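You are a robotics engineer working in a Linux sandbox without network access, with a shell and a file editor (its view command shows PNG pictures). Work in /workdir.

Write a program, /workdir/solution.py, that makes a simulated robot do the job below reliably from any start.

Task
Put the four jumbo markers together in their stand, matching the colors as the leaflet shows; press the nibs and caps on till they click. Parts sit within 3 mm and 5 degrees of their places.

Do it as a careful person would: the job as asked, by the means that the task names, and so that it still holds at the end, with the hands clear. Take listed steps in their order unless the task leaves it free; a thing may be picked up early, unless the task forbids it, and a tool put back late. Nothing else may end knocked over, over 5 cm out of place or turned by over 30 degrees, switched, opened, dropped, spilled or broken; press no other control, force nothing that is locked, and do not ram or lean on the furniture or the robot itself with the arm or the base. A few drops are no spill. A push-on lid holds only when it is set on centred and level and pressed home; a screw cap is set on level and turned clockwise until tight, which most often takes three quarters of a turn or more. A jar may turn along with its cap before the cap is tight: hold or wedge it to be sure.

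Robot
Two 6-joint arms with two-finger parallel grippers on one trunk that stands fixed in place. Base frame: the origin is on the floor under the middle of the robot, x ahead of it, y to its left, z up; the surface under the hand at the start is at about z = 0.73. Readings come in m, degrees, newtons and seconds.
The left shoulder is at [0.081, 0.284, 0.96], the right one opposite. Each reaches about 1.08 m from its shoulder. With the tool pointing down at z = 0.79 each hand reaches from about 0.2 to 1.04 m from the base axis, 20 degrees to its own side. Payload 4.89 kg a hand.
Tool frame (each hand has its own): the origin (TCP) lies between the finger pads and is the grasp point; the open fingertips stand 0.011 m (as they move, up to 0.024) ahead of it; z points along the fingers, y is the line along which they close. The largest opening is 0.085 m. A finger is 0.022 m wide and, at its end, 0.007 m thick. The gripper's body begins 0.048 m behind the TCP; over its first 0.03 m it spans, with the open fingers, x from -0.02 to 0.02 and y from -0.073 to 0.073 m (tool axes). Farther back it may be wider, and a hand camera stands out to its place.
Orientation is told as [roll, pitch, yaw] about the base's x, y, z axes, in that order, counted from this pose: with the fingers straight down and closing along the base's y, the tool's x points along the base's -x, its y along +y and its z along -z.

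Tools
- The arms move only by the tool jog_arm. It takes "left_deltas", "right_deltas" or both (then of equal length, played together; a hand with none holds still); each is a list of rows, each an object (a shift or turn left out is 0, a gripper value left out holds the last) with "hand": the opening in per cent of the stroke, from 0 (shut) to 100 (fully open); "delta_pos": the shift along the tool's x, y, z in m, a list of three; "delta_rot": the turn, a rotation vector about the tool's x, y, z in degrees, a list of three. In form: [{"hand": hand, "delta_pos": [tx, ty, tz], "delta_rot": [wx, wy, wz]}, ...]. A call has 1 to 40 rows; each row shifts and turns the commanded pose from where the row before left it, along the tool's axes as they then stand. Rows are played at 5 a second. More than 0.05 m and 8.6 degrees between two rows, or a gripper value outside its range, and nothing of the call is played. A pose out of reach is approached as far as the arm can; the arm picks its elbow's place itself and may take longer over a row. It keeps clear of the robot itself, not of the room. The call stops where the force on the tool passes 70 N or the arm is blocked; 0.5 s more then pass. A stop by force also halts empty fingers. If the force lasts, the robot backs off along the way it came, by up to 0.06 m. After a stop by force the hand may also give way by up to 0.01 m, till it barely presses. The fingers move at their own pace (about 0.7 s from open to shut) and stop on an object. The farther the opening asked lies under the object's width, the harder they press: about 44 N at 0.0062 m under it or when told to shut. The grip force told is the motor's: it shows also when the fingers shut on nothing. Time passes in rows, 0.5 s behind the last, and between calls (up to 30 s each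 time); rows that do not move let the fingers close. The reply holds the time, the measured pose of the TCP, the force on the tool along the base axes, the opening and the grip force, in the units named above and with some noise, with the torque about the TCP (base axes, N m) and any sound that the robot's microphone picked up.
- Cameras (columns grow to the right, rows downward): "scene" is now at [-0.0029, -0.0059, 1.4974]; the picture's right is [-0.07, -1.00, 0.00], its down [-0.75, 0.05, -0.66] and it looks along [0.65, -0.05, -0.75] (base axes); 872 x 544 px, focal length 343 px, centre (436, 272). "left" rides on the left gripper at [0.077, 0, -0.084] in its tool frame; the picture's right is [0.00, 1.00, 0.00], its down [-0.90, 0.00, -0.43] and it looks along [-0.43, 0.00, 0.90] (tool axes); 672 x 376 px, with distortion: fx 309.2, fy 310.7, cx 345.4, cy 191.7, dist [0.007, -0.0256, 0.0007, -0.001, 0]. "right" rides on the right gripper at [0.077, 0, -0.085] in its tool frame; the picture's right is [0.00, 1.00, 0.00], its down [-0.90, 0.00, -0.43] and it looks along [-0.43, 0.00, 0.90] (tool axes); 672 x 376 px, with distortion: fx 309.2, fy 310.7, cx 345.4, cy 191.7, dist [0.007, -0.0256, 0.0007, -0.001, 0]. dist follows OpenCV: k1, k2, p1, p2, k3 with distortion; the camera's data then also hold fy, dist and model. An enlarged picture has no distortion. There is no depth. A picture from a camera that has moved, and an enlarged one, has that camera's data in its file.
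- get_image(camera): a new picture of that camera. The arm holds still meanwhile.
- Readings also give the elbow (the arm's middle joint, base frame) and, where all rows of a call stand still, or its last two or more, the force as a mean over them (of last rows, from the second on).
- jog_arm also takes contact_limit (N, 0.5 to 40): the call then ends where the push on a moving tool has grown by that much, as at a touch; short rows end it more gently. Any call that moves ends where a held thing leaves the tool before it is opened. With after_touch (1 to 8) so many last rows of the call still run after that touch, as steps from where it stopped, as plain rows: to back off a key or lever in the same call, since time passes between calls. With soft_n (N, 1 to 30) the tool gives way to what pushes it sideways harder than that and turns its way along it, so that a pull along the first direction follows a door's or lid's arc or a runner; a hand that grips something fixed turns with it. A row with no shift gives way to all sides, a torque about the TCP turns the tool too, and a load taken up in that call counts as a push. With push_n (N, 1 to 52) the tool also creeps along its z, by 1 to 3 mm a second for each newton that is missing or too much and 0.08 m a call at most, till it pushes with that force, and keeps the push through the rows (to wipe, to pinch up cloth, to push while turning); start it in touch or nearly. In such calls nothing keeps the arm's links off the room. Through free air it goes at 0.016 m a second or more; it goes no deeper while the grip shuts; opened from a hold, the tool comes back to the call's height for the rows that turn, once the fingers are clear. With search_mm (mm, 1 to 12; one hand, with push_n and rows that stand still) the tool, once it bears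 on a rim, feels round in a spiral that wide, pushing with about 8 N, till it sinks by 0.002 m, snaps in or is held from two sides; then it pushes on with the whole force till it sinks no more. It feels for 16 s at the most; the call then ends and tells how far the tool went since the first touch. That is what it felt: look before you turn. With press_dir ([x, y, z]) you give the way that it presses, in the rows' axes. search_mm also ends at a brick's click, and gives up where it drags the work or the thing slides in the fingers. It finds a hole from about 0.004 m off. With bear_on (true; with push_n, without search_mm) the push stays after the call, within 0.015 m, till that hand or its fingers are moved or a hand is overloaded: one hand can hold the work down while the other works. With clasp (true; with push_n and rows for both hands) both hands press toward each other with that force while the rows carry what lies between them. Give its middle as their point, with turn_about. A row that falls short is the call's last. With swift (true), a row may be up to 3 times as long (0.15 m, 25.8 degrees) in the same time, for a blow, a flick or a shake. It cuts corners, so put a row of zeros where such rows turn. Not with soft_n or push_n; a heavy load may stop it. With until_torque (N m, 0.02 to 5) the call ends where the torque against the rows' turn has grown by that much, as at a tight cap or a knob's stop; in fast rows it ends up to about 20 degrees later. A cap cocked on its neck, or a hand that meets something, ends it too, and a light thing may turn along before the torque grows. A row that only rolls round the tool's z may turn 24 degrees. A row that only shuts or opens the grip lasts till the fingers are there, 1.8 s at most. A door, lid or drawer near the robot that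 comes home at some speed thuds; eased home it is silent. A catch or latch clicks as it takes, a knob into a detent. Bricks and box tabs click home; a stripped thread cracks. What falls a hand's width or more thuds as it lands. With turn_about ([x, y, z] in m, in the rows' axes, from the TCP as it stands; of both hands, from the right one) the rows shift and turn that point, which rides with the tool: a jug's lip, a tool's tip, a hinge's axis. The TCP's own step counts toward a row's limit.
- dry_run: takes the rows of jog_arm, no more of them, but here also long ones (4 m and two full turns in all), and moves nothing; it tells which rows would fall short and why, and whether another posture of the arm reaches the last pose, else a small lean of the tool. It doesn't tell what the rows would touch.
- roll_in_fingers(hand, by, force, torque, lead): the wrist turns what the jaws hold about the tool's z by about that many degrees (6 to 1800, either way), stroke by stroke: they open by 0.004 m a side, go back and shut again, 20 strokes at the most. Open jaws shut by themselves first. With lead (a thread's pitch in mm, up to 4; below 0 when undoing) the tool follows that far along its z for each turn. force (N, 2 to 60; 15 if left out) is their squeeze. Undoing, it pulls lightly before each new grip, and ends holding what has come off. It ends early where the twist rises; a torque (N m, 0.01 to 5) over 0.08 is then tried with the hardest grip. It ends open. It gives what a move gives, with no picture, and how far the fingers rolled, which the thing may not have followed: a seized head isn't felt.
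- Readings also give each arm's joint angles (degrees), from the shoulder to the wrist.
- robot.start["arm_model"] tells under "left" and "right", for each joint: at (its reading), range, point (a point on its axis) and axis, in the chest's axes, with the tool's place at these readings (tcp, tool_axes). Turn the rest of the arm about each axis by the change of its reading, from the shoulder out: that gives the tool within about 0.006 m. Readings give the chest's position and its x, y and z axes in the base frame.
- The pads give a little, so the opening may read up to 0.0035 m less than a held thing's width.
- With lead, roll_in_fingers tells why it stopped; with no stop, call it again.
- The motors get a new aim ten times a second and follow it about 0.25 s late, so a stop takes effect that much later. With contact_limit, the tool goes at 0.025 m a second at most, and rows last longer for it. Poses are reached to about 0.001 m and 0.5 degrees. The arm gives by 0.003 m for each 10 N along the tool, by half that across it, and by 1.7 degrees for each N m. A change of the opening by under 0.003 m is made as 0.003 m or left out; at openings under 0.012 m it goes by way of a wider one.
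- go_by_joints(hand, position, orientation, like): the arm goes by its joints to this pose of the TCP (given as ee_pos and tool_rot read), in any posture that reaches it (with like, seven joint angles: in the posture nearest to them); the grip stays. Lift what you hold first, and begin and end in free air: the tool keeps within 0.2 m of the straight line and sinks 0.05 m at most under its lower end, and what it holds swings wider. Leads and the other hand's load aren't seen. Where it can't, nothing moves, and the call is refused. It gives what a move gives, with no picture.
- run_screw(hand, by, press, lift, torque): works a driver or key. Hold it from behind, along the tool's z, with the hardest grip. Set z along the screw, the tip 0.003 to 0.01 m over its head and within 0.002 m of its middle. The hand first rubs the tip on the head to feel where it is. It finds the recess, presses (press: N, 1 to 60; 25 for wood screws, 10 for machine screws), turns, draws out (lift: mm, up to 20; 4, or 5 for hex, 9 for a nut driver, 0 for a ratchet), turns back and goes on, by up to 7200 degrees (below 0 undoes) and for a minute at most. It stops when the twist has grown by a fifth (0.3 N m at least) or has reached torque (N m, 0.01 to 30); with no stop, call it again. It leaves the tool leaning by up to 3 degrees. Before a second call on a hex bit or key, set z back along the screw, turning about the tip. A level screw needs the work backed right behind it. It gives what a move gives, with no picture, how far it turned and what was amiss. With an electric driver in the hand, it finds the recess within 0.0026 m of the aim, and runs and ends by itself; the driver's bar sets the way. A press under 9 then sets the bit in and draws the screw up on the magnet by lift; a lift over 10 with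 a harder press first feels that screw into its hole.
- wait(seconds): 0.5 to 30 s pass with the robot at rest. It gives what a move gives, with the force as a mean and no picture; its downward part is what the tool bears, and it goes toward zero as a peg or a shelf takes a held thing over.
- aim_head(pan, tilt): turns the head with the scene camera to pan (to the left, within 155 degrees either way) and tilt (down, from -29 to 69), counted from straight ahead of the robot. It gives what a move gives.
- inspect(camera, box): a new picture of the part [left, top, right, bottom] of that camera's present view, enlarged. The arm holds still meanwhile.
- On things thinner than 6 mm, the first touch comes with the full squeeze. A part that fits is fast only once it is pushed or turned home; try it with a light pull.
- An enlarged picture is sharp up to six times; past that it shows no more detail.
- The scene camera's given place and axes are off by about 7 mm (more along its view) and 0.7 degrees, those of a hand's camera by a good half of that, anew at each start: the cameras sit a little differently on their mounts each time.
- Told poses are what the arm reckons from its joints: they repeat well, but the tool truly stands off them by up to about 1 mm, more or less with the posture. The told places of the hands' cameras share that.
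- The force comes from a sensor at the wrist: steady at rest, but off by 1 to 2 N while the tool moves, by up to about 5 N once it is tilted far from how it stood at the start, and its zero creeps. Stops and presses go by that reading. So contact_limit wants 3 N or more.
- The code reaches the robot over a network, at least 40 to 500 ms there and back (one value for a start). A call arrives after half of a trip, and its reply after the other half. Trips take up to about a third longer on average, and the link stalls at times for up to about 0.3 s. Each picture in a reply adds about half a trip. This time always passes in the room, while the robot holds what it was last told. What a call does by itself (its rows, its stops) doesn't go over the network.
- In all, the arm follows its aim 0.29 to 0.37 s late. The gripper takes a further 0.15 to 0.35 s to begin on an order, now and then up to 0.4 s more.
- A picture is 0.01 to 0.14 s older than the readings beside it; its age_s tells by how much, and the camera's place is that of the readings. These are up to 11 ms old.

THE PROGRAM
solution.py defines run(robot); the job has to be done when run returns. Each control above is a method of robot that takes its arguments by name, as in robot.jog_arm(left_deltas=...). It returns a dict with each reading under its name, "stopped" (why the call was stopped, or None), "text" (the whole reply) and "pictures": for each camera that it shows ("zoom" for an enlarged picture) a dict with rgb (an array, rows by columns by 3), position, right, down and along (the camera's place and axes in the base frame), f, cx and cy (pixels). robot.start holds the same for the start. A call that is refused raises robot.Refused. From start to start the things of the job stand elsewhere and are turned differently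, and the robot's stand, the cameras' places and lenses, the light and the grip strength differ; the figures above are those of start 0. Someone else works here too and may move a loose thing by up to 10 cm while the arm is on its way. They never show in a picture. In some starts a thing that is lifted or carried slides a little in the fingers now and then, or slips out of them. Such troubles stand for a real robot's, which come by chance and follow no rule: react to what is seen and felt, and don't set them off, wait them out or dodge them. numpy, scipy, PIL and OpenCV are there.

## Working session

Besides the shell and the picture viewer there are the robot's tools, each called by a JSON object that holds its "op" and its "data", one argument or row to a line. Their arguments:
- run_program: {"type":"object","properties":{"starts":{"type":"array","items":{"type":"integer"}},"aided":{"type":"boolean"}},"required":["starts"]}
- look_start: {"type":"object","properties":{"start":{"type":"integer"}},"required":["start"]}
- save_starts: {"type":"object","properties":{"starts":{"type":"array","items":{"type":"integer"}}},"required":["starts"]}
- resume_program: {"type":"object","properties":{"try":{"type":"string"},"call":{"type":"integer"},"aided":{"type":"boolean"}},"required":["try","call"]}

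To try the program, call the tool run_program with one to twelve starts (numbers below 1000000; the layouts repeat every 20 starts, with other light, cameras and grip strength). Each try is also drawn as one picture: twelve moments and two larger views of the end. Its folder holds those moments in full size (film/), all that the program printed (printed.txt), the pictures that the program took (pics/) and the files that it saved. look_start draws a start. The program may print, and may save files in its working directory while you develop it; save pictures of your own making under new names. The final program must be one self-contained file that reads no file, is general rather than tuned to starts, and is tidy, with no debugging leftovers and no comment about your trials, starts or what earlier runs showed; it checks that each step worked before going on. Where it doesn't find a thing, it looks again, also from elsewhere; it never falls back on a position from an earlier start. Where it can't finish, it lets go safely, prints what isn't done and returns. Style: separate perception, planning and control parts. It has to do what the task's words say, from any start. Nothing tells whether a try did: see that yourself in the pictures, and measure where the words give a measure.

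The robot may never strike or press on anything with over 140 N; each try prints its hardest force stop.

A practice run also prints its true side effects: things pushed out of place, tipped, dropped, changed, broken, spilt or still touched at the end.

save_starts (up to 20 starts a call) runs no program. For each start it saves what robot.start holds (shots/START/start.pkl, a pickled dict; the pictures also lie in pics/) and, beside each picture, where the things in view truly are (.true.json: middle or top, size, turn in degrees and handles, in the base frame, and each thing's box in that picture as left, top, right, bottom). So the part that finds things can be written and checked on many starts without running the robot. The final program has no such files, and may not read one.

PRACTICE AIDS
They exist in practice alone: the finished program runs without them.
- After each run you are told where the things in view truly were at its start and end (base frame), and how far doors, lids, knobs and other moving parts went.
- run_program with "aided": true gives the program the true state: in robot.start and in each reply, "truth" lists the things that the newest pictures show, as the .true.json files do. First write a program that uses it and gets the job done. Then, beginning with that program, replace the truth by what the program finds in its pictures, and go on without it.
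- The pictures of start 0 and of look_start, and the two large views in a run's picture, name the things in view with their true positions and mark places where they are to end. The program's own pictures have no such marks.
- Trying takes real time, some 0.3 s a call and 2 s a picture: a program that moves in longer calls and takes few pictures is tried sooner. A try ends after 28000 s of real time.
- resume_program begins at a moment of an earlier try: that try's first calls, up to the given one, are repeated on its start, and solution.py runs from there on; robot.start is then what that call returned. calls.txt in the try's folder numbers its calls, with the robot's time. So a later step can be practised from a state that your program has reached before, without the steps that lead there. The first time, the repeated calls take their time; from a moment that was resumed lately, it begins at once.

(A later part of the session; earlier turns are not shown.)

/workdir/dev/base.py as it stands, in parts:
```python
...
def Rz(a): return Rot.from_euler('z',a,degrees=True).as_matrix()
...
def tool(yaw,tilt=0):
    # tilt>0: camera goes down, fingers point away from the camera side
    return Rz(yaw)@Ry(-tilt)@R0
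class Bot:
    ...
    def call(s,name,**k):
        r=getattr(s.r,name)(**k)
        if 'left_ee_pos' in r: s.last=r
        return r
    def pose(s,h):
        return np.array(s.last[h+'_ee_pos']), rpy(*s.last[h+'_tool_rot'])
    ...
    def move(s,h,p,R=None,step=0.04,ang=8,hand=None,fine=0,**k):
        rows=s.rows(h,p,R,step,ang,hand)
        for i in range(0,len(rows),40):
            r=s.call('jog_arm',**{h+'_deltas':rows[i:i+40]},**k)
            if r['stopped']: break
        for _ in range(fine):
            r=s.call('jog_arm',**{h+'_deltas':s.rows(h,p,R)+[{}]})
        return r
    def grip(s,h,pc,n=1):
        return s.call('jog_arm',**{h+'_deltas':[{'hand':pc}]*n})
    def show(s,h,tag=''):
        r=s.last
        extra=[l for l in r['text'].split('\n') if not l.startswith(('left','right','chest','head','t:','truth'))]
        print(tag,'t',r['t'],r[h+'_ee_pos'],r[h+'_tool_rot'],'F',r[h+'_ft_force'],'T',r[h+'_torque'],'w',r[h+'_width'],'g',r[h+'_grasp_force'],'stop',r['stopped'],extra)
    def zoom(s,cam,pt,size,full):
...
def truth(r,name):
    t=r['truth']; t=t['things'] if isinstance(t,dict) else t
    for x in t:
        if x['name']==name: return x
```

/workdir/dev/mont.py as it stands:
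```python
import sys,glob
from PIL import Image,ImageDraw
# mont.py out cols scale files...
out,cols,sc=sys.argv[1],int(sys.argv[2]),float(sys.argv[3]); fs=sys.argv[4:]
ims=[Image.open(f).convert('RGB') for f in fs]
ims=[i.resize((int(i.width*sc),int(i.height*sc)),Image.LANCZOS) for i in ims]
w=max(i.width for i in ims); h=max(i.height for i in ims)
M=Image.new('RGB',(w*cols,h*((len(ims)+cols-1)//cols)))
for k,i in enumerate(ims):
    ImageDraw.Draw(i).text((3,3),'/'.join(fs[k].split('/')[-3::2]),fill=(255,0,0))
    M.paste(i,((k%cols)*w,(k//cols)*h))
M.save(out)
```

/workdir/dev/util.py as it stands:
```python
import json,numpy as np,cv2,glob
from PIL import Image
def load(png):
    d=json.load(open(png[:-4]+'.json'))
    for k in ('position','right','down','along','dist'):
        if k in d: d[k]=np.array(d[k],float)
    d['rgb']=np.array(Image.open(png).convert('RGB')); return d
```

View /workdir/dev/m.png

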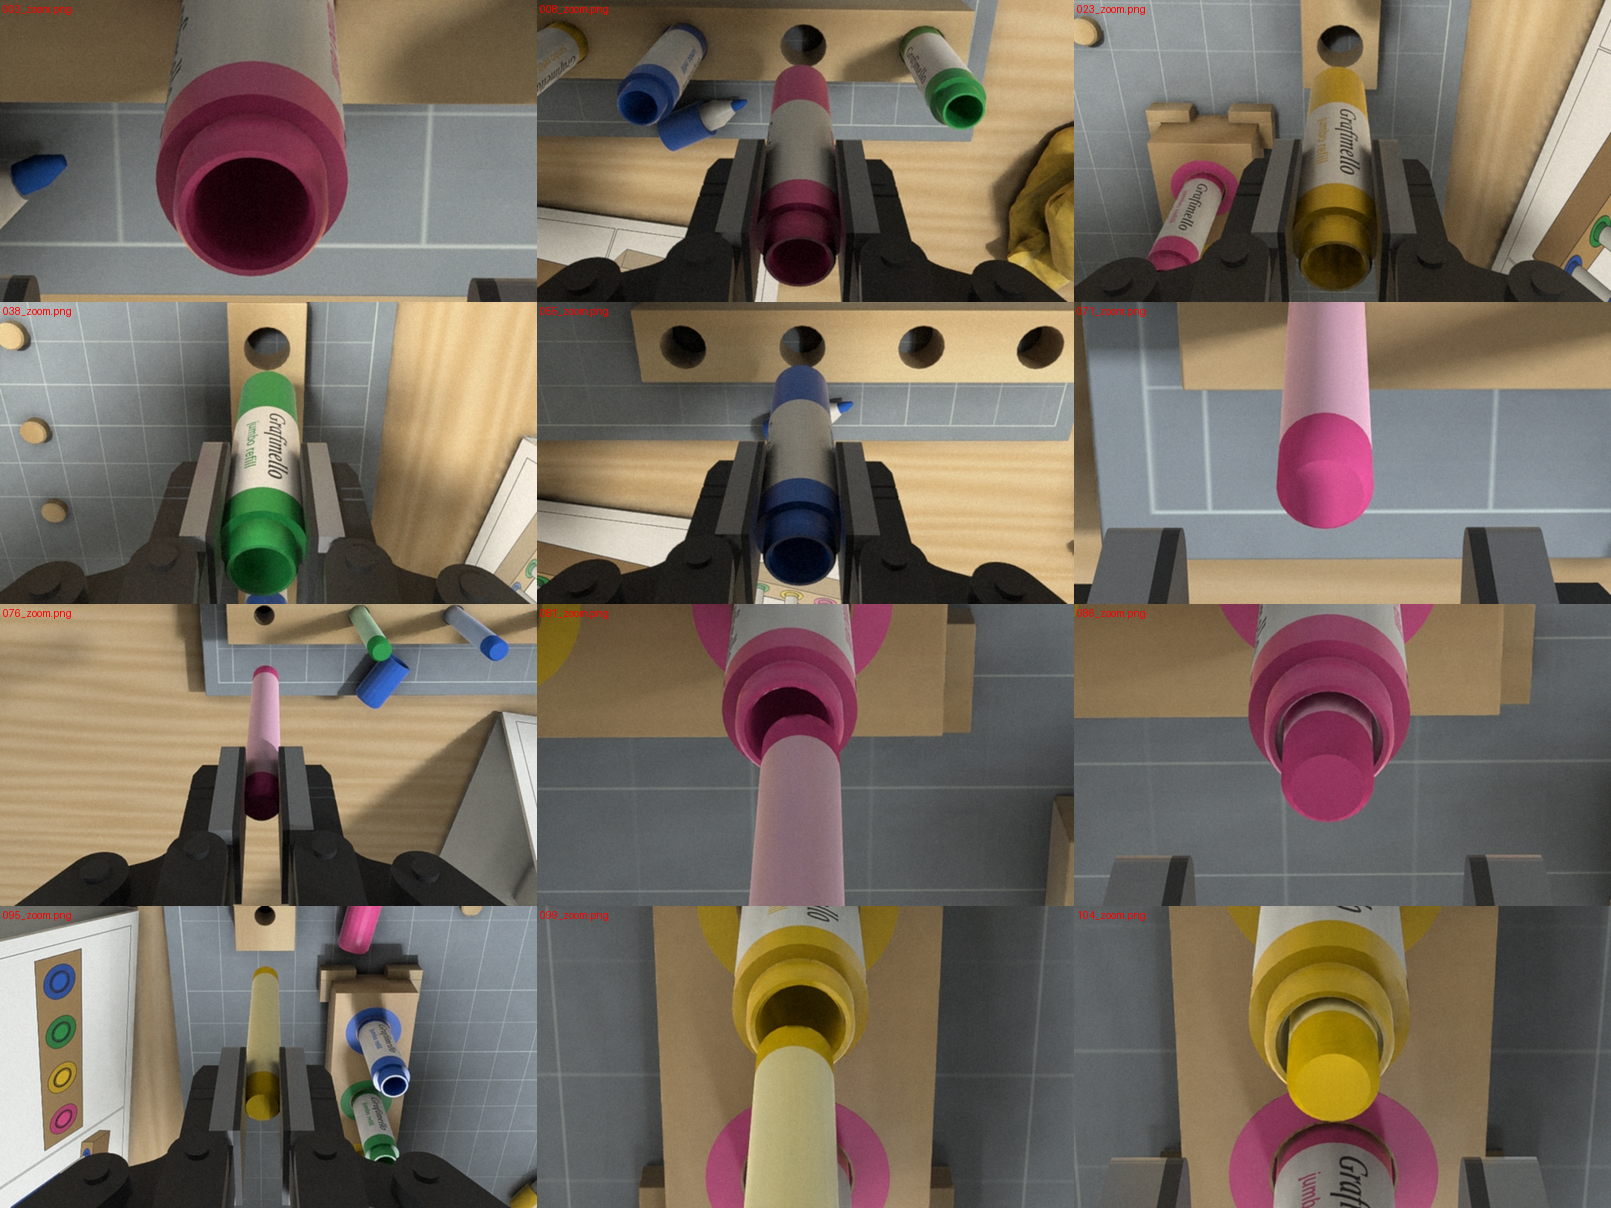

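```bash
cd /workdir
cat > dev/e3.py <<'E'
def run(robot):
    b=Bot(robot); P={}
    for c in ['scene','left','right']: P[c]=b.call('get_image',camera=c)['pictures'][c]
    T=b.call('get_image',camera='scene')
    S=np.array([0.515,0.005,0.777])
    hole={c:S+[0,(k-1.5)*0.056,0] for k,c in enumerate(['blue','green','yellow','pink'])}
    h='left'
    for c,az,err in [('green',77,[0,0]),('pink',-109,[0.001,0]),('yellow',-119,[0,0.001])]:
        p=np.array(truth(T,c+' jumbo nib')['centre']); a=Rz(az)@[1,0,0]
        g=p-0.013*a; R=tool(az,-45); off=np.array([-0.011+0.0066*1,0,0.023-0.0066*1])
        tcp=g-R@off
        b.move(h,[tcp[0],tcp[1],0.95],tool(az/2,0),hand=42)
        b.move(h,tcp+[0,0,0.06],R,hand=42); b.show(h,'above'); print(b.last['left_joint angles'])
        b.zoom(h,p,0.08,P[h])
        b.move(h,tcp,R,step=0.01,contact_limit=5); b.show(h,f'down {tcp}')
        b.grip(h,0); b.show(h,'grip')
        b.move(h,tcp+[0,0,0.05],R,step=0.02); b.show(h,'lift')
        b.zoom(h,g+[0,0,0.05],0.1,P[h])
        R2=tool(0,45); q=hole[c]+[err[0],err[1],0]
        b.move(h,[tcp[0],tcp[1],0.97],R)
        tgt=lambda z: np.array([q[0],q[1],z+0.011])-R2@off   # z: lower rim of the nib
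        b.move(h,[tcp[0]+0.05,tcp[1],0.97],tool(0,0))
        b.move(h,tgt(0.90),R2); b.move(h,tgt(0.853),R2,fine=1); b.show(h,f'over {tgt(0.853)}'); print(b.last['left_joint angles'])
        b.zoom(h,[q[0],q[1],0.855],0.1,P[h]); b.zoom('scene',[q[0],q[1],0.855],0.1,P['scene'])
        b.move(h,tgt(0.826),R2,step=0.004,contact_limit=5); b.show(h,'insert'); print('rim z',b.last[h+'_ee_pos'][2]-tgt(0)[2])
        b.zoom(h,[q[0],q[1],0.845],0.1,P[h])
        for lim in (12,25,38):
            b.move(h,b.pose(h)[0]-[0,0,0.014],R2,step=0.002,contact_limit=lim); b.show(h,f'press {lim}'); print('rim z',b.last[h+'_ee_pos'][2]-tgt(0)[2])
        b.zoom(h,[q[0],q[1],0.845],0.1,P[h])
        b.grip(h,42); b.show(h,'open')
        b.move(h,b.pose(h)[0]-R2[:,2]*0.04,R2)
        b.zoom(h,[q[0],q[1],0.845],0.1,P[h])
        r=b.call('get_image',camera=h); print(truth(r,c+' jumbo barrel'),truth(r,c+' jumbo nib'))
        b.move(h,b.pose(h)[0]+[0,0.05,0.07],tool(0))
E
cat dev/base.py dev/e3.py > solution.py; tail -3 runs/005_start2/calls.txt
```

```text
118 179.5 s get_image
119 181.8 s jog_arm
120 181.9 s inspect
```

{"op": "resume_program", "data": {
  "try": "runs/005_start2",
  "call": 120,
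  "aided": true
}}

```text
start 2: the program ran to its end; ended at 291 s after 79 calls; force stops 0; side effects: none; picture: runs/006_start2/film.png
truly, at the start (base frame, m): pink jumbo barrel middle [0.585, 0.278, 0.789], turned -90.0 degrees; pink ink core middle [0.585, -0.324, 0.791], turned -90.0 degrees; yellow jumbo barrel middle [0.585, 0.166, 0.789], turned -90.0 degrees; yellow ink core middle [0.585, -0.156, 0.791], turned -90.0 degrees; green jumbo barrel middle [0.585, 0.334, 0.789], turned -90.0 degrees; green ink core middle [0.585, -0.268, 0.791], turned -90.0 degrees; blue jumbo barrel middle [0.585, 0.222, 0.789], turned -90.0 degrees; blue ink core middle [0.585, -0.212, 0.791], turned -90.0 degrees; pink jumbo nib middle [0.529, 0.423, 0.74], turned -109.0 degrees; pink jumbo cap middle [0.524, -0.146, 0.757], turned 76.0 degrees; yellow jumbo nib middle [0.355, 0.088, 0.757], turned -119.0 degrees; yellow jumbo cap middle [0.405, -0.386, 0.74], turned 34.0 degrees; green jumbo nib middle [0.414, 0.316, 0.757], turned 77.0 degrees; green jumbo cap middle [0.374, -0.25, 0.757], turned 95.0 degrees; blue jumbo nib middle [0.629, 0.226, 0.757], turned 115.0 degrees; blue jumbo cap middle [0.633, -0.248, 0.757], turned -31.0 degrees
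truly, at the end (base frame, m): pink jumbo barrel middle [0.515, 0.089, 0.794], turned -89.0 degrees; yellow jumbo barrel middle [0.516, 0.033, 0.794], turned -88.0 degrees; green jumbo barrel middle [0.516, -0.024, 0.794], turned -88.0 degrees; blue jumbo barrel middle [0.515, -0.08, 0.794], turned -85.0 degrees; blue ink core middle [0.49, -0.18, 0.752], turned -141.0 degrees; pink jumbo nib middle [0.515, 0.089, 0.854], turned -180.0 degrees; pink jumbo cap middle [0.556, -0.16, 0.757], turned 180.0 degrees; yellow jumbo nib middle [0.516, 0.033, 0.854], turned 173.0 degrees; yellow jumbo cap middle [0.405, -0.386, 0.74], turned 34.0 degrees; green jumbo nib middle [0.516, -0.024, 0.854], turned -169.0 degrees; green jumbo cap middle [0.376, -0.25, 0.757], turned 7.0 degrees; blue jumbo nib middle [0.631, 0.227, 0.757], turned 26.0 degrees; blue jumbo cap middle [0.634, -0.246, 0.757], turned 58.0 degrees; beech marker stand middle [0.515, 0.005, 0.762], turned -90.0 degrees; jumbo marker board middle [0.49, 0.005, 0.751], turned -90.0 degrees; jumbo marker leaflet middle [0.798, 0.043, 0.863], turned -99.0 degrees
stop None []
grip t 264.3 [0.3594, 0.0902, 0.7721] [-0.3, 44.9, -119.0] F [0.0, 1.7, 1.4] T [-0.27, -0.01, -0.17] w 0.0197 g 40.5 stop None []
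lift t 265.7 [0.3592, 0.0912, 0.8215] [-0.2, 44.9, -119.5] F [0.1, 1.8, -0.4] T [-0.18, -0.05, -0.17] w 0.0197 g 40.6 stop None []
over [0.50029218 0.034      0.87248528] t 275.8 [0.5011, 0.0337, 0.8719] [0.2, -44.8, 0.2] F [-1.5, 2.8, 1.0] T [-0.31, -0.16, -0.43] w 0.0197 g 40.7 stop None []
[38.6, 28.3, 0.0, 125.6, 191.5, 116.4, 29.8]
insert t 278.5 [0.5005, 0.0331, 0.8508] [0.1, -45.4, -0.2] F [-1.6, 2.5, 2.2] T [-0.28, -0.21, -0.39] w 0.0197 g 41.4 stop stopped in row 7 (left hand): the force on the tool changed by as much as was asked; the commanded pose now lies on the row's line, as far along as the tool got ["stopped in row 7 (left hand): the force on the tool changed by as much as was asked; the commanded pose now lies on the row's line, as far along as the tool got"]
rim z 0.8313147186257615
press 12 t 280.4 [0.5003, 0.0339, 0.8506] [-0.4, -45.4, 0.2] F [-1.3, 1.9, 2.7] T [-0.27, -0.25, -0.38] w 0.0197 g 40.7 stop stopped in row 6 (left hand): the force on the tool changed by as much as was asked; the commanded pose now lies on the row's line, as far along as the tool got ["stopped in row 6 (left hand): the force on the tool changed by as much as was asked; the commanded pose now lies on the row's line, as far along as the tool got"]
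rim z 0.8311147186257615
press 25 t 282.9 [0.5005, 0.0336, 0.8495] [-0.7, -45.4, 0.5] F [-2.2, 0.6, 3.0] T [-0.36, -0.18, -0.39] w 0.0197 g 40.5 stop stopped in row 8 (left hand): the force on the tool changed by as much as was asked; the commanded pose now lies on the row's line, as far along as the tool got ['heard: snap', "stopped in row 8 (left hand): the force on the tool changed by as much as was asked; the commanded pose now lies on the row's line, as far along as the tool got"]
rim z 0.8300147186257615
press 38 t 285.2 [0.4999, 0.0327, 0.849] [0.1, -45.7, 0.1] F [-2.6, 2.0, 33.7] T [-0.32, -0.55, -0.38] w 0.0197 g 40.6 stop None []
rim z 0.8295147186257614
open t 287.6 [0.4995, 0.0329, 0.8495] [0.0, -45.8, 0.2] F [-1.1, 2.6, 0.7] T [-0.28, -0.16, -0.4] w 0.0356 g 0.0 stop None []
{'name': 'yellow jumbo barrel', 'centre': [0.516, 0.033, 0.794], 'size': [0.02, 0.02, 0.085], 'yaw': -88.0, 'tilt': 0, 'foot_top_z': [0.752, 0.837]} {'name': 'yellow jumbo nib', 'centre': [0.516, 0.033, 0.854], 'size': [0.02, 0.02, 0.048], 'yaw': 173.0, 'tilt': 0, 'foot_top_z': [0.83, 0.878]}
```

```bash
cd /workdir; sed -e 's/stopped in row [0-9]* (left hand): the force on the tool changed by as much[^"]*got/CONTACT/g' -e 's/stop None \[\]//' runs/006_start2/printed.txt | cut -c1-220 | head -42; cd runs/006_start2/pics; ls *zoom.png | tr '\n' ' '; python3 /workdir/dev/mont.py /workdir/dev/m.png 3 0.8 $(ls *zoom.png | sed -n '1,14p' | grep -v -F -f <(ls *zoom.png | sed -n '4p;11p')); python3 - <<'E'
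import glob
from PIL import Image
for f in sorted(glob.glob('*zoom.png')): print(f,Image.open(f).size,end='; ')
E
```

```text
above t 186.8 [0.413, 0.3107, 0.8313] [0.3, 45.2, 77.1] F [-1.8, 0.4, 1.4] T [0.16, -0.28, 0.27] w 0.0356 g 0.1 
[-28.1, 9.1, 0.0, 136.2, 111.5, 57.9, 38.8]
down [0.41398441 0.31160099 0.77170782] t 190.1 [0.4139, 0.3122, 0.7717] [0.3, 45.1, 77.0] F [-1.4, 0.3, 1.1] T [0.15, -0.24, 0.23] w 0.0356 g 0.2 
grip t 191.7 [0.414, 0.3122, 0.7718] [0.3, 45.1, 77.0] F [-1.7, 0.1, 1.0] T [0.17, -0.27, 0.26] w 0.0197 g 40.3 
lift t 193.0 [0.4138, 0.3112, 0.822] [-0.4, 45.0, 77.0] F [-2.0, 0.2, 0.2] T [0.08, -0.26, 0.25] w 0.0197 g 40.6 
over [ 0.50029218 -0.023       0.87248528] t 202.6 [0.5, -0.0232, 0.8728] [-0.5, -45.0, 0.5] F [-1.4, 2.6, 0.6] T [-0.27, -0.18, -0.4] w 0.0197 g 40.6 
[43.8, 31.3, 0.0, 118.3, 185.5, 119.2, 34.4]
insert t 205.2 [0.4999, -0.0237, 0.8517] [0.2, -45.1, -0.5] F [-1.6, 2.5, 2.4] T [-0.23, -0.22, -0.36] w 0.0197 g 40.2 stop CONTACT ["CONTACT"]
rim z 0.8322147186257615
press 12 t 207.2 [0.4998, -0.0242, 0.8516] [0.0, -45.2, -0.1] F [-1.6, 2.6, 3.0] T [-0.23, -0.24, -0.35] w 0.0197 g 41.0 stop CONTACT ["CONTACT"]
rim z 0.8321147186257615
press 25 t 209.7 [0.4996, -0.0237, 0.8505] [0.1, -45.1, 0.2] F [-1.4, 2.7, 3.5] T [-0.24, -0.19, -0.39] w 0.0197 g 40.3 stop CONTACT ['heard: snap', "CONTACT"]
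rim z 0.8310147186257615
press 38 t 212.1 [0.4995, -0.0239, 0.8499] [-0.3, -45.7, 0.2] F [-4.2, 4.8, 32.4] T [-0.05, -0.43, -0.36] w 0.0197 g 40.9 
rim z 0.8304147186257614
open t 214.0 [0.5, -0.0239, 0.8491] [-0.1, -45.7, 0.1] F [-1.7, 2.3, 1.2] T [-0.25, -0.17, -0.36] w 0.0356 g 0.1 
{'name': 'green jumbo barrel', 'centre': [0.516, -0.024, 0.794], 'size': [0.02, 0.02, 0.085], 'yaw': -88.0, 'tilt': 0, 'foot_top_z': [0.752, 0.837]} {'name': 'green jumbo nib', 'centre': [0.516, -0.024, 0.854], 'size': [
above t 222.9 [0.5305, 0.4282, 0.8152] [-0.1, 45.0, -109.1] F [-0.2, 1.7, 0.2] T [-0.21, -0.03, -0.15] w 0.0356 g 0.1 
[2.7, 28.8, 0.0, 133.3, 177.8, 132.8, -112.6]
down [0.53046985 0.42726875 0.75470782] t 226.3 [0.5305, 0.4276, 0.7544] [-0.1, 45.0, -109.0] F [0.2, 1.4, 0.4] T [-0.2, 0.02, -0.08] w 0.0356 g 0.0 
grip t 227.6 [0.5309, 0.4276, 0.755] [-0.2, 45.5, -109.1] F [1.1, 1.6, 3.0] T [-0.22, -0.03, -0.1] w 0.02 g 40.6 
lift t 228.9 [0.5299, 0.4274, 0.8045] [0.0, 45.0, -109.0] F [0.3, 1.2, -0.4] T [-0.12, 0.01, -0.09] w 0.02 g 41.0 
over [0.50129218 0.089      0.87248528] t 239.6 [0.5017, 0.0892, 0.8721] [0.3, -44.9, 0.0] F [-1.6, 2.5, 0.6] T [-0.28, -0.22, -0.37] w 0.02 g 40.6 
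[32.6, 25.7, 0.0, 132.4, 198.0, 112.6, 24.4]
insert t 242.0 [0.5021, 0.0893, 0.8553] [0.2, -44.9, 0.0] F [-1.9, 2.3, 1.4] T [-0.25, -0.26, -0.35] w 0.02 g 41.1 stop CONTACT ["CONTACT"]
rim z 0.8358147186257614
press 12 t 243.8 [0.5017, 0.0891, 0.8551] [-0.2, -45.5, 0.1] F [-1.8, 2.4, 2.7] T [-0.26, -0.19, -0.37] w 0.02 g 40.3 stop CONTACT ["CONTACT"]
rim z 0.8356147186257614
press 25 t 246.2 [0.5015, 0.0887, 0.8477] [-0.1, -45.5, 0.1] F [-2.3, 1.8, 16.9] T [-0.31, -0.54, -0.41] w 0.02 g 41.1 stop None ['heard: snap']
rim z 0.8282147186257615
press 38 t 248.5 [0.5, 0.0883, 0.8428] [-0.2, -46.4, 0.2] F [-1.8, 3.2, 32.8] T [-0.06, -0.51, -0.27] w 0.02 g 41.0 
rim z 0.8233147186257614
open t 250.9 [0.5005, 0.0884, 0.8398] [-0.1, -46.0, 0.1] F [-1.6, 2.3, 0.7] T [-0.25, -0.2, -0.37] w 0.0359 g 0.0 
{'name': 'pink jumbo barrel', 'centre': [0.515, 0.089, 0.794], 'size': [0.02, 0.02, 0.085], 'yaw': -89.0, 'tilt': 0, 'foot_top_z': [0.752, 0.837]} {'name': 'pink jumbo nib', 'centre': [0.515, 0.089, 0.854], 'size': [0.02
above t 259.4 [0.3588, 0.091, 0.8318] [-0.3, 45.0, -119.1] F [-0.1, 1.6, 0.2] T [-0.2, -0.03, -0.17] w 0.0359 g 0.1 
[50.9, 24.2, 0.0, 117.9, 121.4, 130.9, -60.3]
down [0.35918878 0.09094866 0.77170782] t 262.8 [0.3589, 0.091, 0.7713] [-0.3, 44.9, -119.0] F [0.1, 1.8, 1.0] T [-0.29, 0.01, -0.15] w 0.0359 g 0.0 
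grip t 264.3 [0.3594, 0.0902, 0.7721] [-0.3, 44.9, -119.0] F [0.0, 1.7, 1.4] T [-0.27, -0.01, -0.17] w 0.0197 g 40.5 
lift t 265.7 [0.3592, 0.0912, 0.8215] [-0.2, 44.9, -119.5] F [0.1, 1.8, -0.4] T [-0.18, -0.05, -0.17] w 0.0197 g 40.6 
over [0.50029218 0.034      0.87248528] t 275.8 [0.5011, 0.0337, 0.8719] [0.2, -44.8, 0.2] F [-1.5, 2.8, 1.0] T [-0.31, -0.16, -0.43] w 0.0197 g 40.7 
[38.6, 28.3, 0.0, 125.6, 191.5, 116.4, 29.8]
insert t 278.5 [0.5005, 0.0331, 0.8508] [0.1, -45.4, -0.2] F [-1.6, 2.5, 2.2] T [-0.28, -0.21, -0.39] w 0.0197 g 41.4 stop CONTACT ["CONTACT"]
145_zoom.png 152_zoom.png 157_zoom.png 163_zoom.png 164_zoom.png 167_zoom.png 171_zoom.png 174_zoom.png 180_zoom.png 185_zoom.png 191_zoom.png 192_zoom.png 195_zoom.png 199_zoom.png 202_zoom.png 208_zoom.png 212_zoom.png 219_zoom.png 220_zoom.png 222_zoom.png 226_zoom.png 230_zoom.png 145_zoom.png (872, 544); 152_zoom.png (672, 378); 157_zoom.png (672, 378); 163_zoom.png (672, 378); 164_zoom.png (872, 544); 167_zoom.png (672, 378); 171_zoom.png (672, 378); 174_zoom.png (672, 378); 180_zoom.png (672, 378); 185_zoom.png (672, 378); 191_zoom.png (672, 378); 192_zoom.png (872, 544); 195_zoom.png (672, 378); 199_zoom.png (672, 378); 202_zoom.png (672, 378); 208_zoom.png (672, 378); 212_zoom.png (672, 378); 219_zoom.png (672, 378); 220_zoom.png (872, 544); 222_zoom.png (672, 378); 226_zoom.png (672, 378); 230_zoom.png (672, 378); 
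```

View /workdir/dev/m.png

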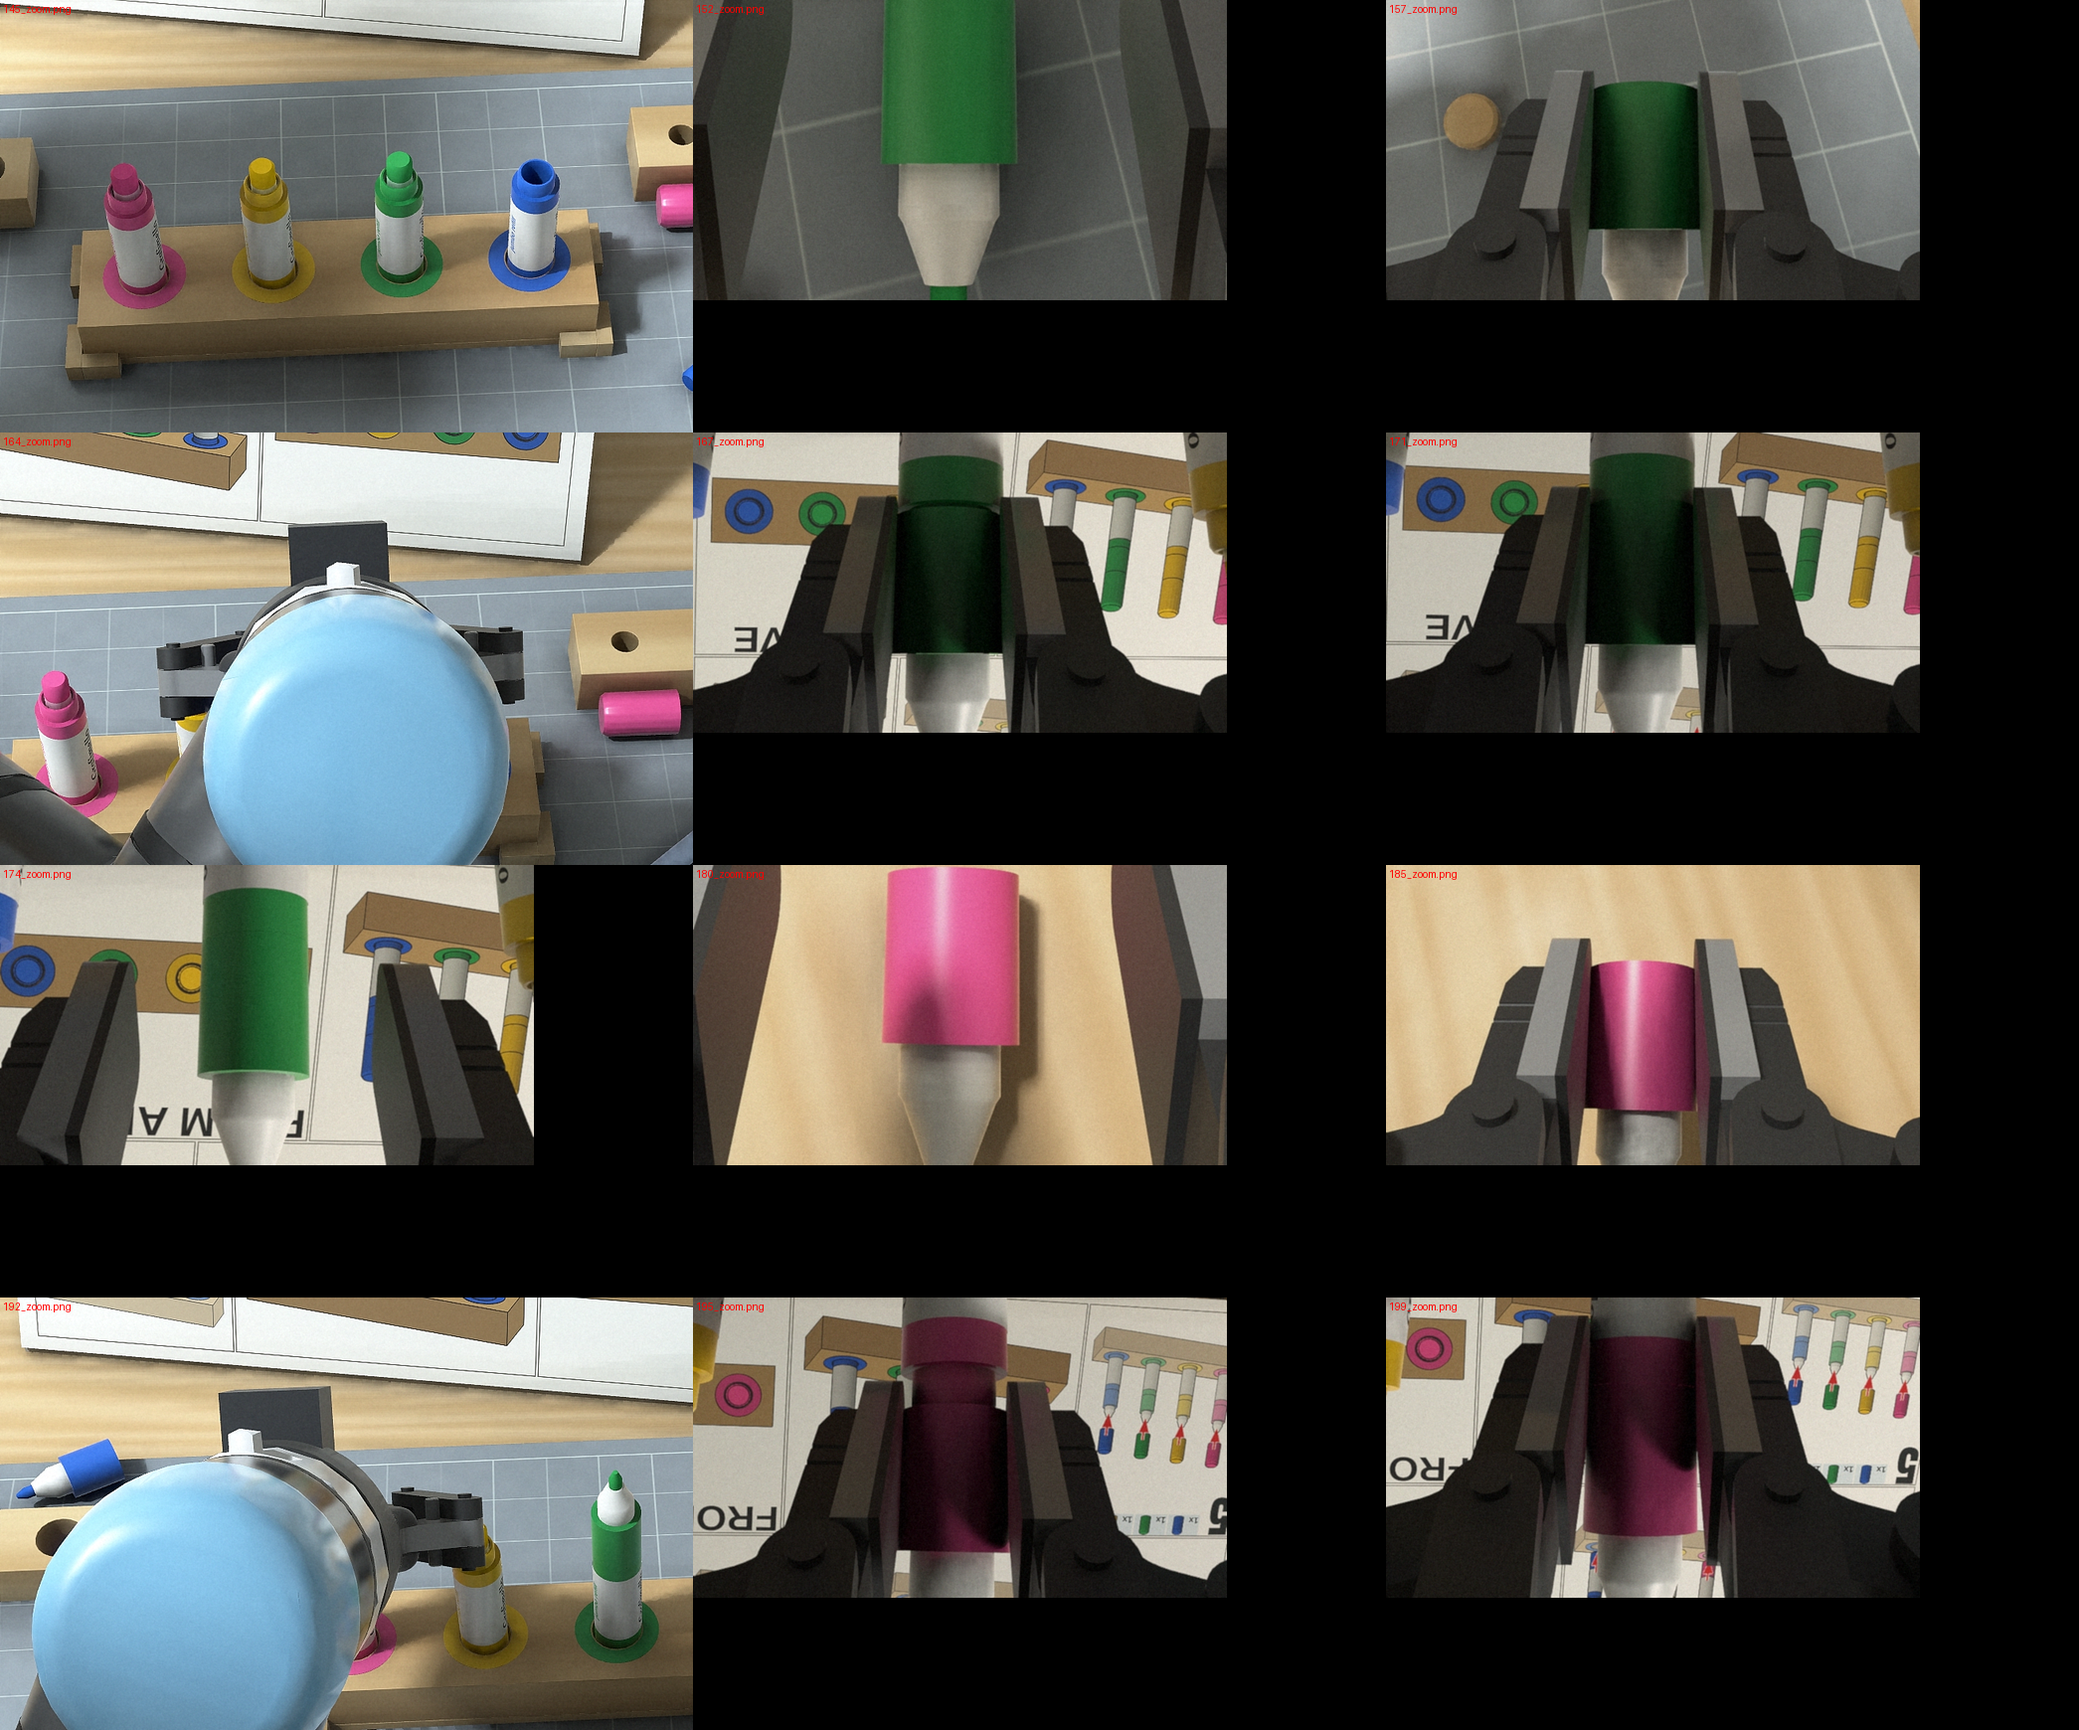

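```bash
cd /workdir
cat > dev/e4.py <<'E'
def look(b,h,P,pt,yaw,tilt,dist,size):
    R=tool(yaw,tilt); al=R@np.array([-0.431,0,0.9023])
    # put the point a bit above the picture's middle, clear of the fingers
    d=R@np.array([-0.25,0,0.968]); cam=np.array(pt)-d*dist
    b.move(h,cam-R@[0.077,0,-0.0845],R,hand=100)
    return b.zoom(h,pt,size,P[h])
def run(robot):
    b=Bot(robot); P={}
    for c in ['scene','left','right']: P[c]=b.call('get_image',camera=c)['pictures'][c]
    T=b.call('get_image',camera='scene')
    print(T['truth'])
    S=np.array([0.515,0.005,0.777])
    hole={c:S+[0,(k-1.5)*0.056,0] for k,c in enumerate(['blue','green','yellow','pink'])}
    h='left'
    b.move(h,[0.42,0.0,0.97],tool(0,45))
    look(b,h,P,hole['green']+[0,0,0.085],0,70,0.17,0.09)
    look(b,h,P,hole['blue']+[0,0,0.05],0,70,0.17,0.06)
    b.zoom(h,hole['blue']+[0,0,0.03],0.16,P[h])
    b.move(h,[0.45,0.0,1.0],tool(0,0))
    look(b,h,P,[0.376,-0.25+0.0,0.757],0,-15,0.2,0.07) if False else None
    b.move(h,[0.5,0.35,1.0],tool(0,0))
    h='right'
    for c,az,err in [('green',95,[0,0]),('yellow',34,[0.0012,0])]:
        p=np.array(truth(T,c+' jumbo cap')['centre']); a=Rz(az)@[1,0,0]
        b.move(h,[p[0],p[1],0.95],tool(az-180 if az>0 else az+180,0)) if False else None
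        look(b,h,P,p,az,-15,0.19,0.07)
        look(b,h,P,p,az,25,0.2,0.07)
        b.move(h,[p[0],p[1],0.95],tool(az,0))
        look(b,h,P,p,az,-55,0.2,0.07)
        g=p-0.003*a; R=tool(az,-45); off=np.array([-0.011+0.0066*1,0,0.023-0.0066*1])
        tcp=g-R@off
        b.move(h,tcp+[0,0,0.06],R,hand=42); b.show(h,'above'); print(b.last['right_joint angles'])
        b.move(h,tcp,R,step=0.01,contact_limit=5); b.show(h,f'down {tcp}')
        b.grip(h,0); b.show(h,'grip')
        b.move(h,tcp+[0,0,0.05],R,step=0.02); b.show(h,'lift')
        b.zoom(h,g+[0,0,0.05],0.1,P[h])
        R2=tool(30,45); q=hole[c]+[err[0]+0.001,err[1],0]
        b.move(h,[tcp[0],tcp[1],0.99],R)
        tgt=lambda z: np.array([q[0],q[1],z+0.014])-R2@off   # z: lower rim of the cap
        b.move(h,[tcp[0]+0.05,tcp[1],0.99],tool(0,0))
        b.move(h,tgt(0.93),R2); b.move(h,tgt(0.883),R2,fine=1); b.show(h,f'over {tgt(0.883)}'); print(b.last['right_joint angles'])
        b.zoom(h,[q[0],q[1],0.885],0.12,P[h]); b.zoom('scene',[q[0],q[1],0.885],0.1,P['scene'])
        b.move(h,tgt(0.848),R2,step=0.004,contact_limit=5); b.show(h,'insert'); print('rim z',b.last[h+'_ee_pos'][2]-tgt(0)[2])
        if c=='green':
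            r=b.call('jog_arm',right_deltas=[{}]*10,push_n=25,press_dir=(R2.T@[0,0,-1]).tolist()); b.show(h,'push'); print('rim z',b.last[h+'_ee_pos'][2]-tgt(0)[2])
        b.grip(h,42); b.show(h,'open')
        b.move(h,b.pose(h)[0]-R2[:,2]*0.04,R2)
        b.zoom(h,[q[0],q[1],0.86],0.12,P[h])
        r=b.call('get_image',camera=h); print(truth(r,c+' jumbo barrel'),truth(r,c+' jumbo cap'))
        b.move(h,b.pose(h)[0]+[0,0,0.07],R2)
        q=hole[c]
        b.move(h,[q[0],q[1],0.94],tool(0),hand=0); b.show(h,'shut')
        b.move(h,[q[0],q[1],0.90],step=0.005,contact_limit=4); b.show(h,'touch')
        r=b.call('jog_arm',right_deltas=[{}]*8,push_n=45); b.show(h,'push')
        b.move(h,[q[0],q[1],0.96]); r=b.call('get_image',camera=h); print(truth(r,c+' jumbo barrel'),truth(r,c+' jumbo cap'))
    # the nib from above, by its white neck
    q=hole['pink']; b.move(h,[q[0],q[1],0.96],tool(0),hand=30); b.move(h,[q[0],q[1],0.877],step=0.02); b.grip(h,0); b.show(h,'neck')
    b.zoom(h,[q[0],q[1],0.86],0.08,P[h])
    b.move(h,[q[0],q[1],0.86],step=0.004,contact_limit=4); b.show(h,'touch')
    r=b.call('jog_arm',right_deltas=[{}]*8,push_n=45); b.show(h,'push')
    b.zoom(h,[q[0],q[1],0.86],0.08,P[h])
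    b.grip(h,35); b.move(h,[q[0],q[1],0.96]); r=b.call('get_image',camera=h); print(truth(r,'pink jumbo nib'))
E
cat dev/base.py dev/e4.py > solution.py; tail -1 runs/006_start2/calls.txt
```

```text
199 291.1 s jog_arm
```

{"op": "resume_program", "data": {
  "try": "runs/006_start2",
  "call": 199,
  "aided": true
}}

```text
start 2: the program ran to its end; ended at 402 s after 83 calls; force stops 0; side effects: none; picture: runs/007_start2/film.png
truly, at the start (base frame, m): pink jumbo barrel middle [0.585, 0.278, 0.789], turned -90.0 degrees; pink ink core middle [0.585, -0.324, 0.791], turned -90.0 degrees; yellow jumbo barrel middle [0.585, 0.166, 0.789], turned -90.0 degrees; yellow ink core middle [0.585, -0.156, 0.791], turned -90.0 degrees; green jumbo barrel middle [0.585, 0.334, 0.789], turned -90.0 degrees; green ink core middle [0.585, -0.268, 0.791], turned -90.0 degrees; blue jumbo barrel middle [0.585, 0.222, 0.789], turned -90.0 degrees; blue ink core middle [0.585, -0.212, 0.791], turned -90.0 degrees; pink jumbo nib middle [0.529, 0.423, 0.74], turned -109.0 degrees; pink jumbo cap middle [0.524, -0.146, 0.757], turned 76.0 degrees; yellow jumbo nib middle [0.355, 0.088, 0.757], turned -119.0 degrees; yellow jumbo cap middle [0.405, -0.386, 0.74], turned 34.0 degrees; green jumbo nib middle [0.414, 0.316, 0.757], turned 77.0 degrees; green jumbo cap middle [0.374, -0.25, 0.757], turned 95.0 degrees; blue jumbo nib middle [0.629, 0.226, 0.757], turned 115.0 degrees; blue jumbo cap middle [0.633, -0.248, 0.757], turned -31.0 degrees
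truly, at the end (base frame, m): pink jumbo barrel middle [0.515, 0.089, 0.794], turned -89.0 degrees; pink ink core middle [0.515, 0.089, 0.804], turned -90.0 degrees; yellow jumbo barrel middle [0.515, 0.033, 0.794], turned -88.0 degrees; yellow ink core middle [0.515, 0.033, 0.804], turned -91.0 degrees; green jumbo barrel middle [0.515, -0.023, 0.794], turned -88.0 degrees; green ink core middle [0.515, -0.023, 0.804], turned -91.0 degrees; blue jumbo barrel middle [0.514, -0.08, 0.794], turned -85.0 degrees; blue ink core middle [0.489, -0.18, 0.752], turned -142.0 degrees; pink jumbo nib middle [0.529, 0.423, 0.74], turned -109.0 degrees; pink jumbo cap middle [0.556, -0.16, 0.757], turned 180.0 degrees; yellow jumbo nib middle [0.357, 0.087, 0.757], turned -30.0 degrees; yellow jumbo cap middle [0.559, 0.053, 0.764], turned 33.0 degrees; green jumbo nib middle [0.366, 0.366, 0.756], turned -41.0 degrees; green jumbo cap middle [0.514, -0.028, 0.851], turned -133.0 degrees; blue jumbo nib middle [0.631, 0.227, 0.757], turned 26.0 degrees; blue jumbo cap middle [0.634, -0.246, 0.757], turned 58.0 degrees
.1, 33.9] F [-0.6, 0.8, 0.0] T [-0.04, -0.02, 0.09] w 0.0197 g 40.7 stop None []
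lift t 364.2 [0.4093, -0.3829, 0.8047] [0.0, 45.1, 33.9] F [-0.6, 0.6, -0.2] T [-0.04, -0.05, 0.08] w 0.0197 g 40.9 stop None []
over [0.50446265 0.02564609 0.90548528] t 373.5 [0.5041, 0.0257, 0.9055] [0.1, -45.0, 30.2] F [0.0, 0.7, -1.5] T [0.07, -0.13, -0.1] w 0.0197 g 41.4 stop None []
[33.7, 24.9, 0.0, 125.0, 194.9, 92.3, 2.5]
insert t 376.4 [0.5047, 0.0267, 0.8709] [0.1, -45.0, 29.8] F [0.1, 0.7, -0.1] T [0.1, -0.18, -0.09] w 0.0197 g 40.2 stop None []
rim z 0.8484147186257615
open t 377.8 [0.5047, 0.0257, 0.8708] [0.1, -45.0, 29.8] F [-0.1, 1.1, -1.5] T [0.04, -0.15, -0.14] w 0.0359 g 0.1 stop None []
{'name': 'yellow jumbo barrel', 'centre': [0.515, 0.033, 0.794], 'size': [0.02, 0.02, 0.085], 'yaw': -88.0, 'tilt': 0, 'foot_top_z': [0.752, 0.837]} {'name': 'yellow jumbo cap', 'centre': [0.559, 0.053, 0.764], 'size': [0.02, 0.02, 0.034], 'yaw': 33.0, 'tilt': 180, 'foot_top_z': [0.747, 0.781]}
shut t 382.6 [0.5143, 0.0324, 0.9412] [0.0, 0.0, -0.1] F [-0.1, 0.4, -0.5] T [-0.05, -0.01, -0.03] w 0.0 g 32.2 stop None []
touch t 385.1 [0.516, 0.034, 0.8994] [0.0, -0.1, -0.1] F [-0.2, 0.1, 0.0] T [0.0, -0.02, -0.02] w 0.0 g 32.3 stop None []
push t 387.5 [0.5183, 0.0363, 0.8708] [0.5, -0.7, -0.1] F [-1.7, -1.9, 40.1] T [-0.23, 0.13, -0.02] w 0.0 g 30.7 stop None []
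{'name': 'yellow jumbo barrel', 'centre': [0.515, 0.033, 0.794], 'size': [0.02, 0.02, 0.085], 'yaw': -88.0, 'tilt': 0, 'foot_top_z': [0.752, 0.837]} {'name': 'yellow jumbo cap', 'centre': [0.559, 0.053, 0.764], 'size': [0.02, 0.02, 0.034], 'yaw': 33.0, 'tilt': 180, 'foot_top_z': [0.747, 0.781]}
neck t 393.5 [0.5152, 0.0885, 0.8765] [0.1, -0.1, -0.1] F [0.1, 0.7, -0.2] T [-0.07, -0.01, -0.01] w 0.0 g 33.2 stop None []
touch t 395.1 [0.5154, 0.0888, 0.8717] [0.1, -0.1, -0.1] F [-0.2, 0.2, 1.0] T [-0.03, 0.0, -0.01] w 0.0 g 33.0 stop stopped in row 4 (right hand): the force on the tool changed by as much as was asked; the commanded pose now lies on the row's line, as far along as the tool got ["stopped in row 4 (right hand): the force on the tool changed by as much as was asked; the commanded pose now lies on the row's line, as far along as the tool got"]
push t 397.4 [0.5179, 0.0909, 0.8709] [0.6, -0.9, -0.1] F [-1.3, -1.2, 46.3] T [-0.16, 0.03, -0.01] w 0.0 g 30.9 stop None []
{'name': 'pink jumbo nib', 'centre': [0.529, 0.423, 0.74], 'size': [0.02, 0.02, 0.048], 'yaw': -109.0, 'tilt': 90, 'foot_top_z': [0.73, 0.75]}
```

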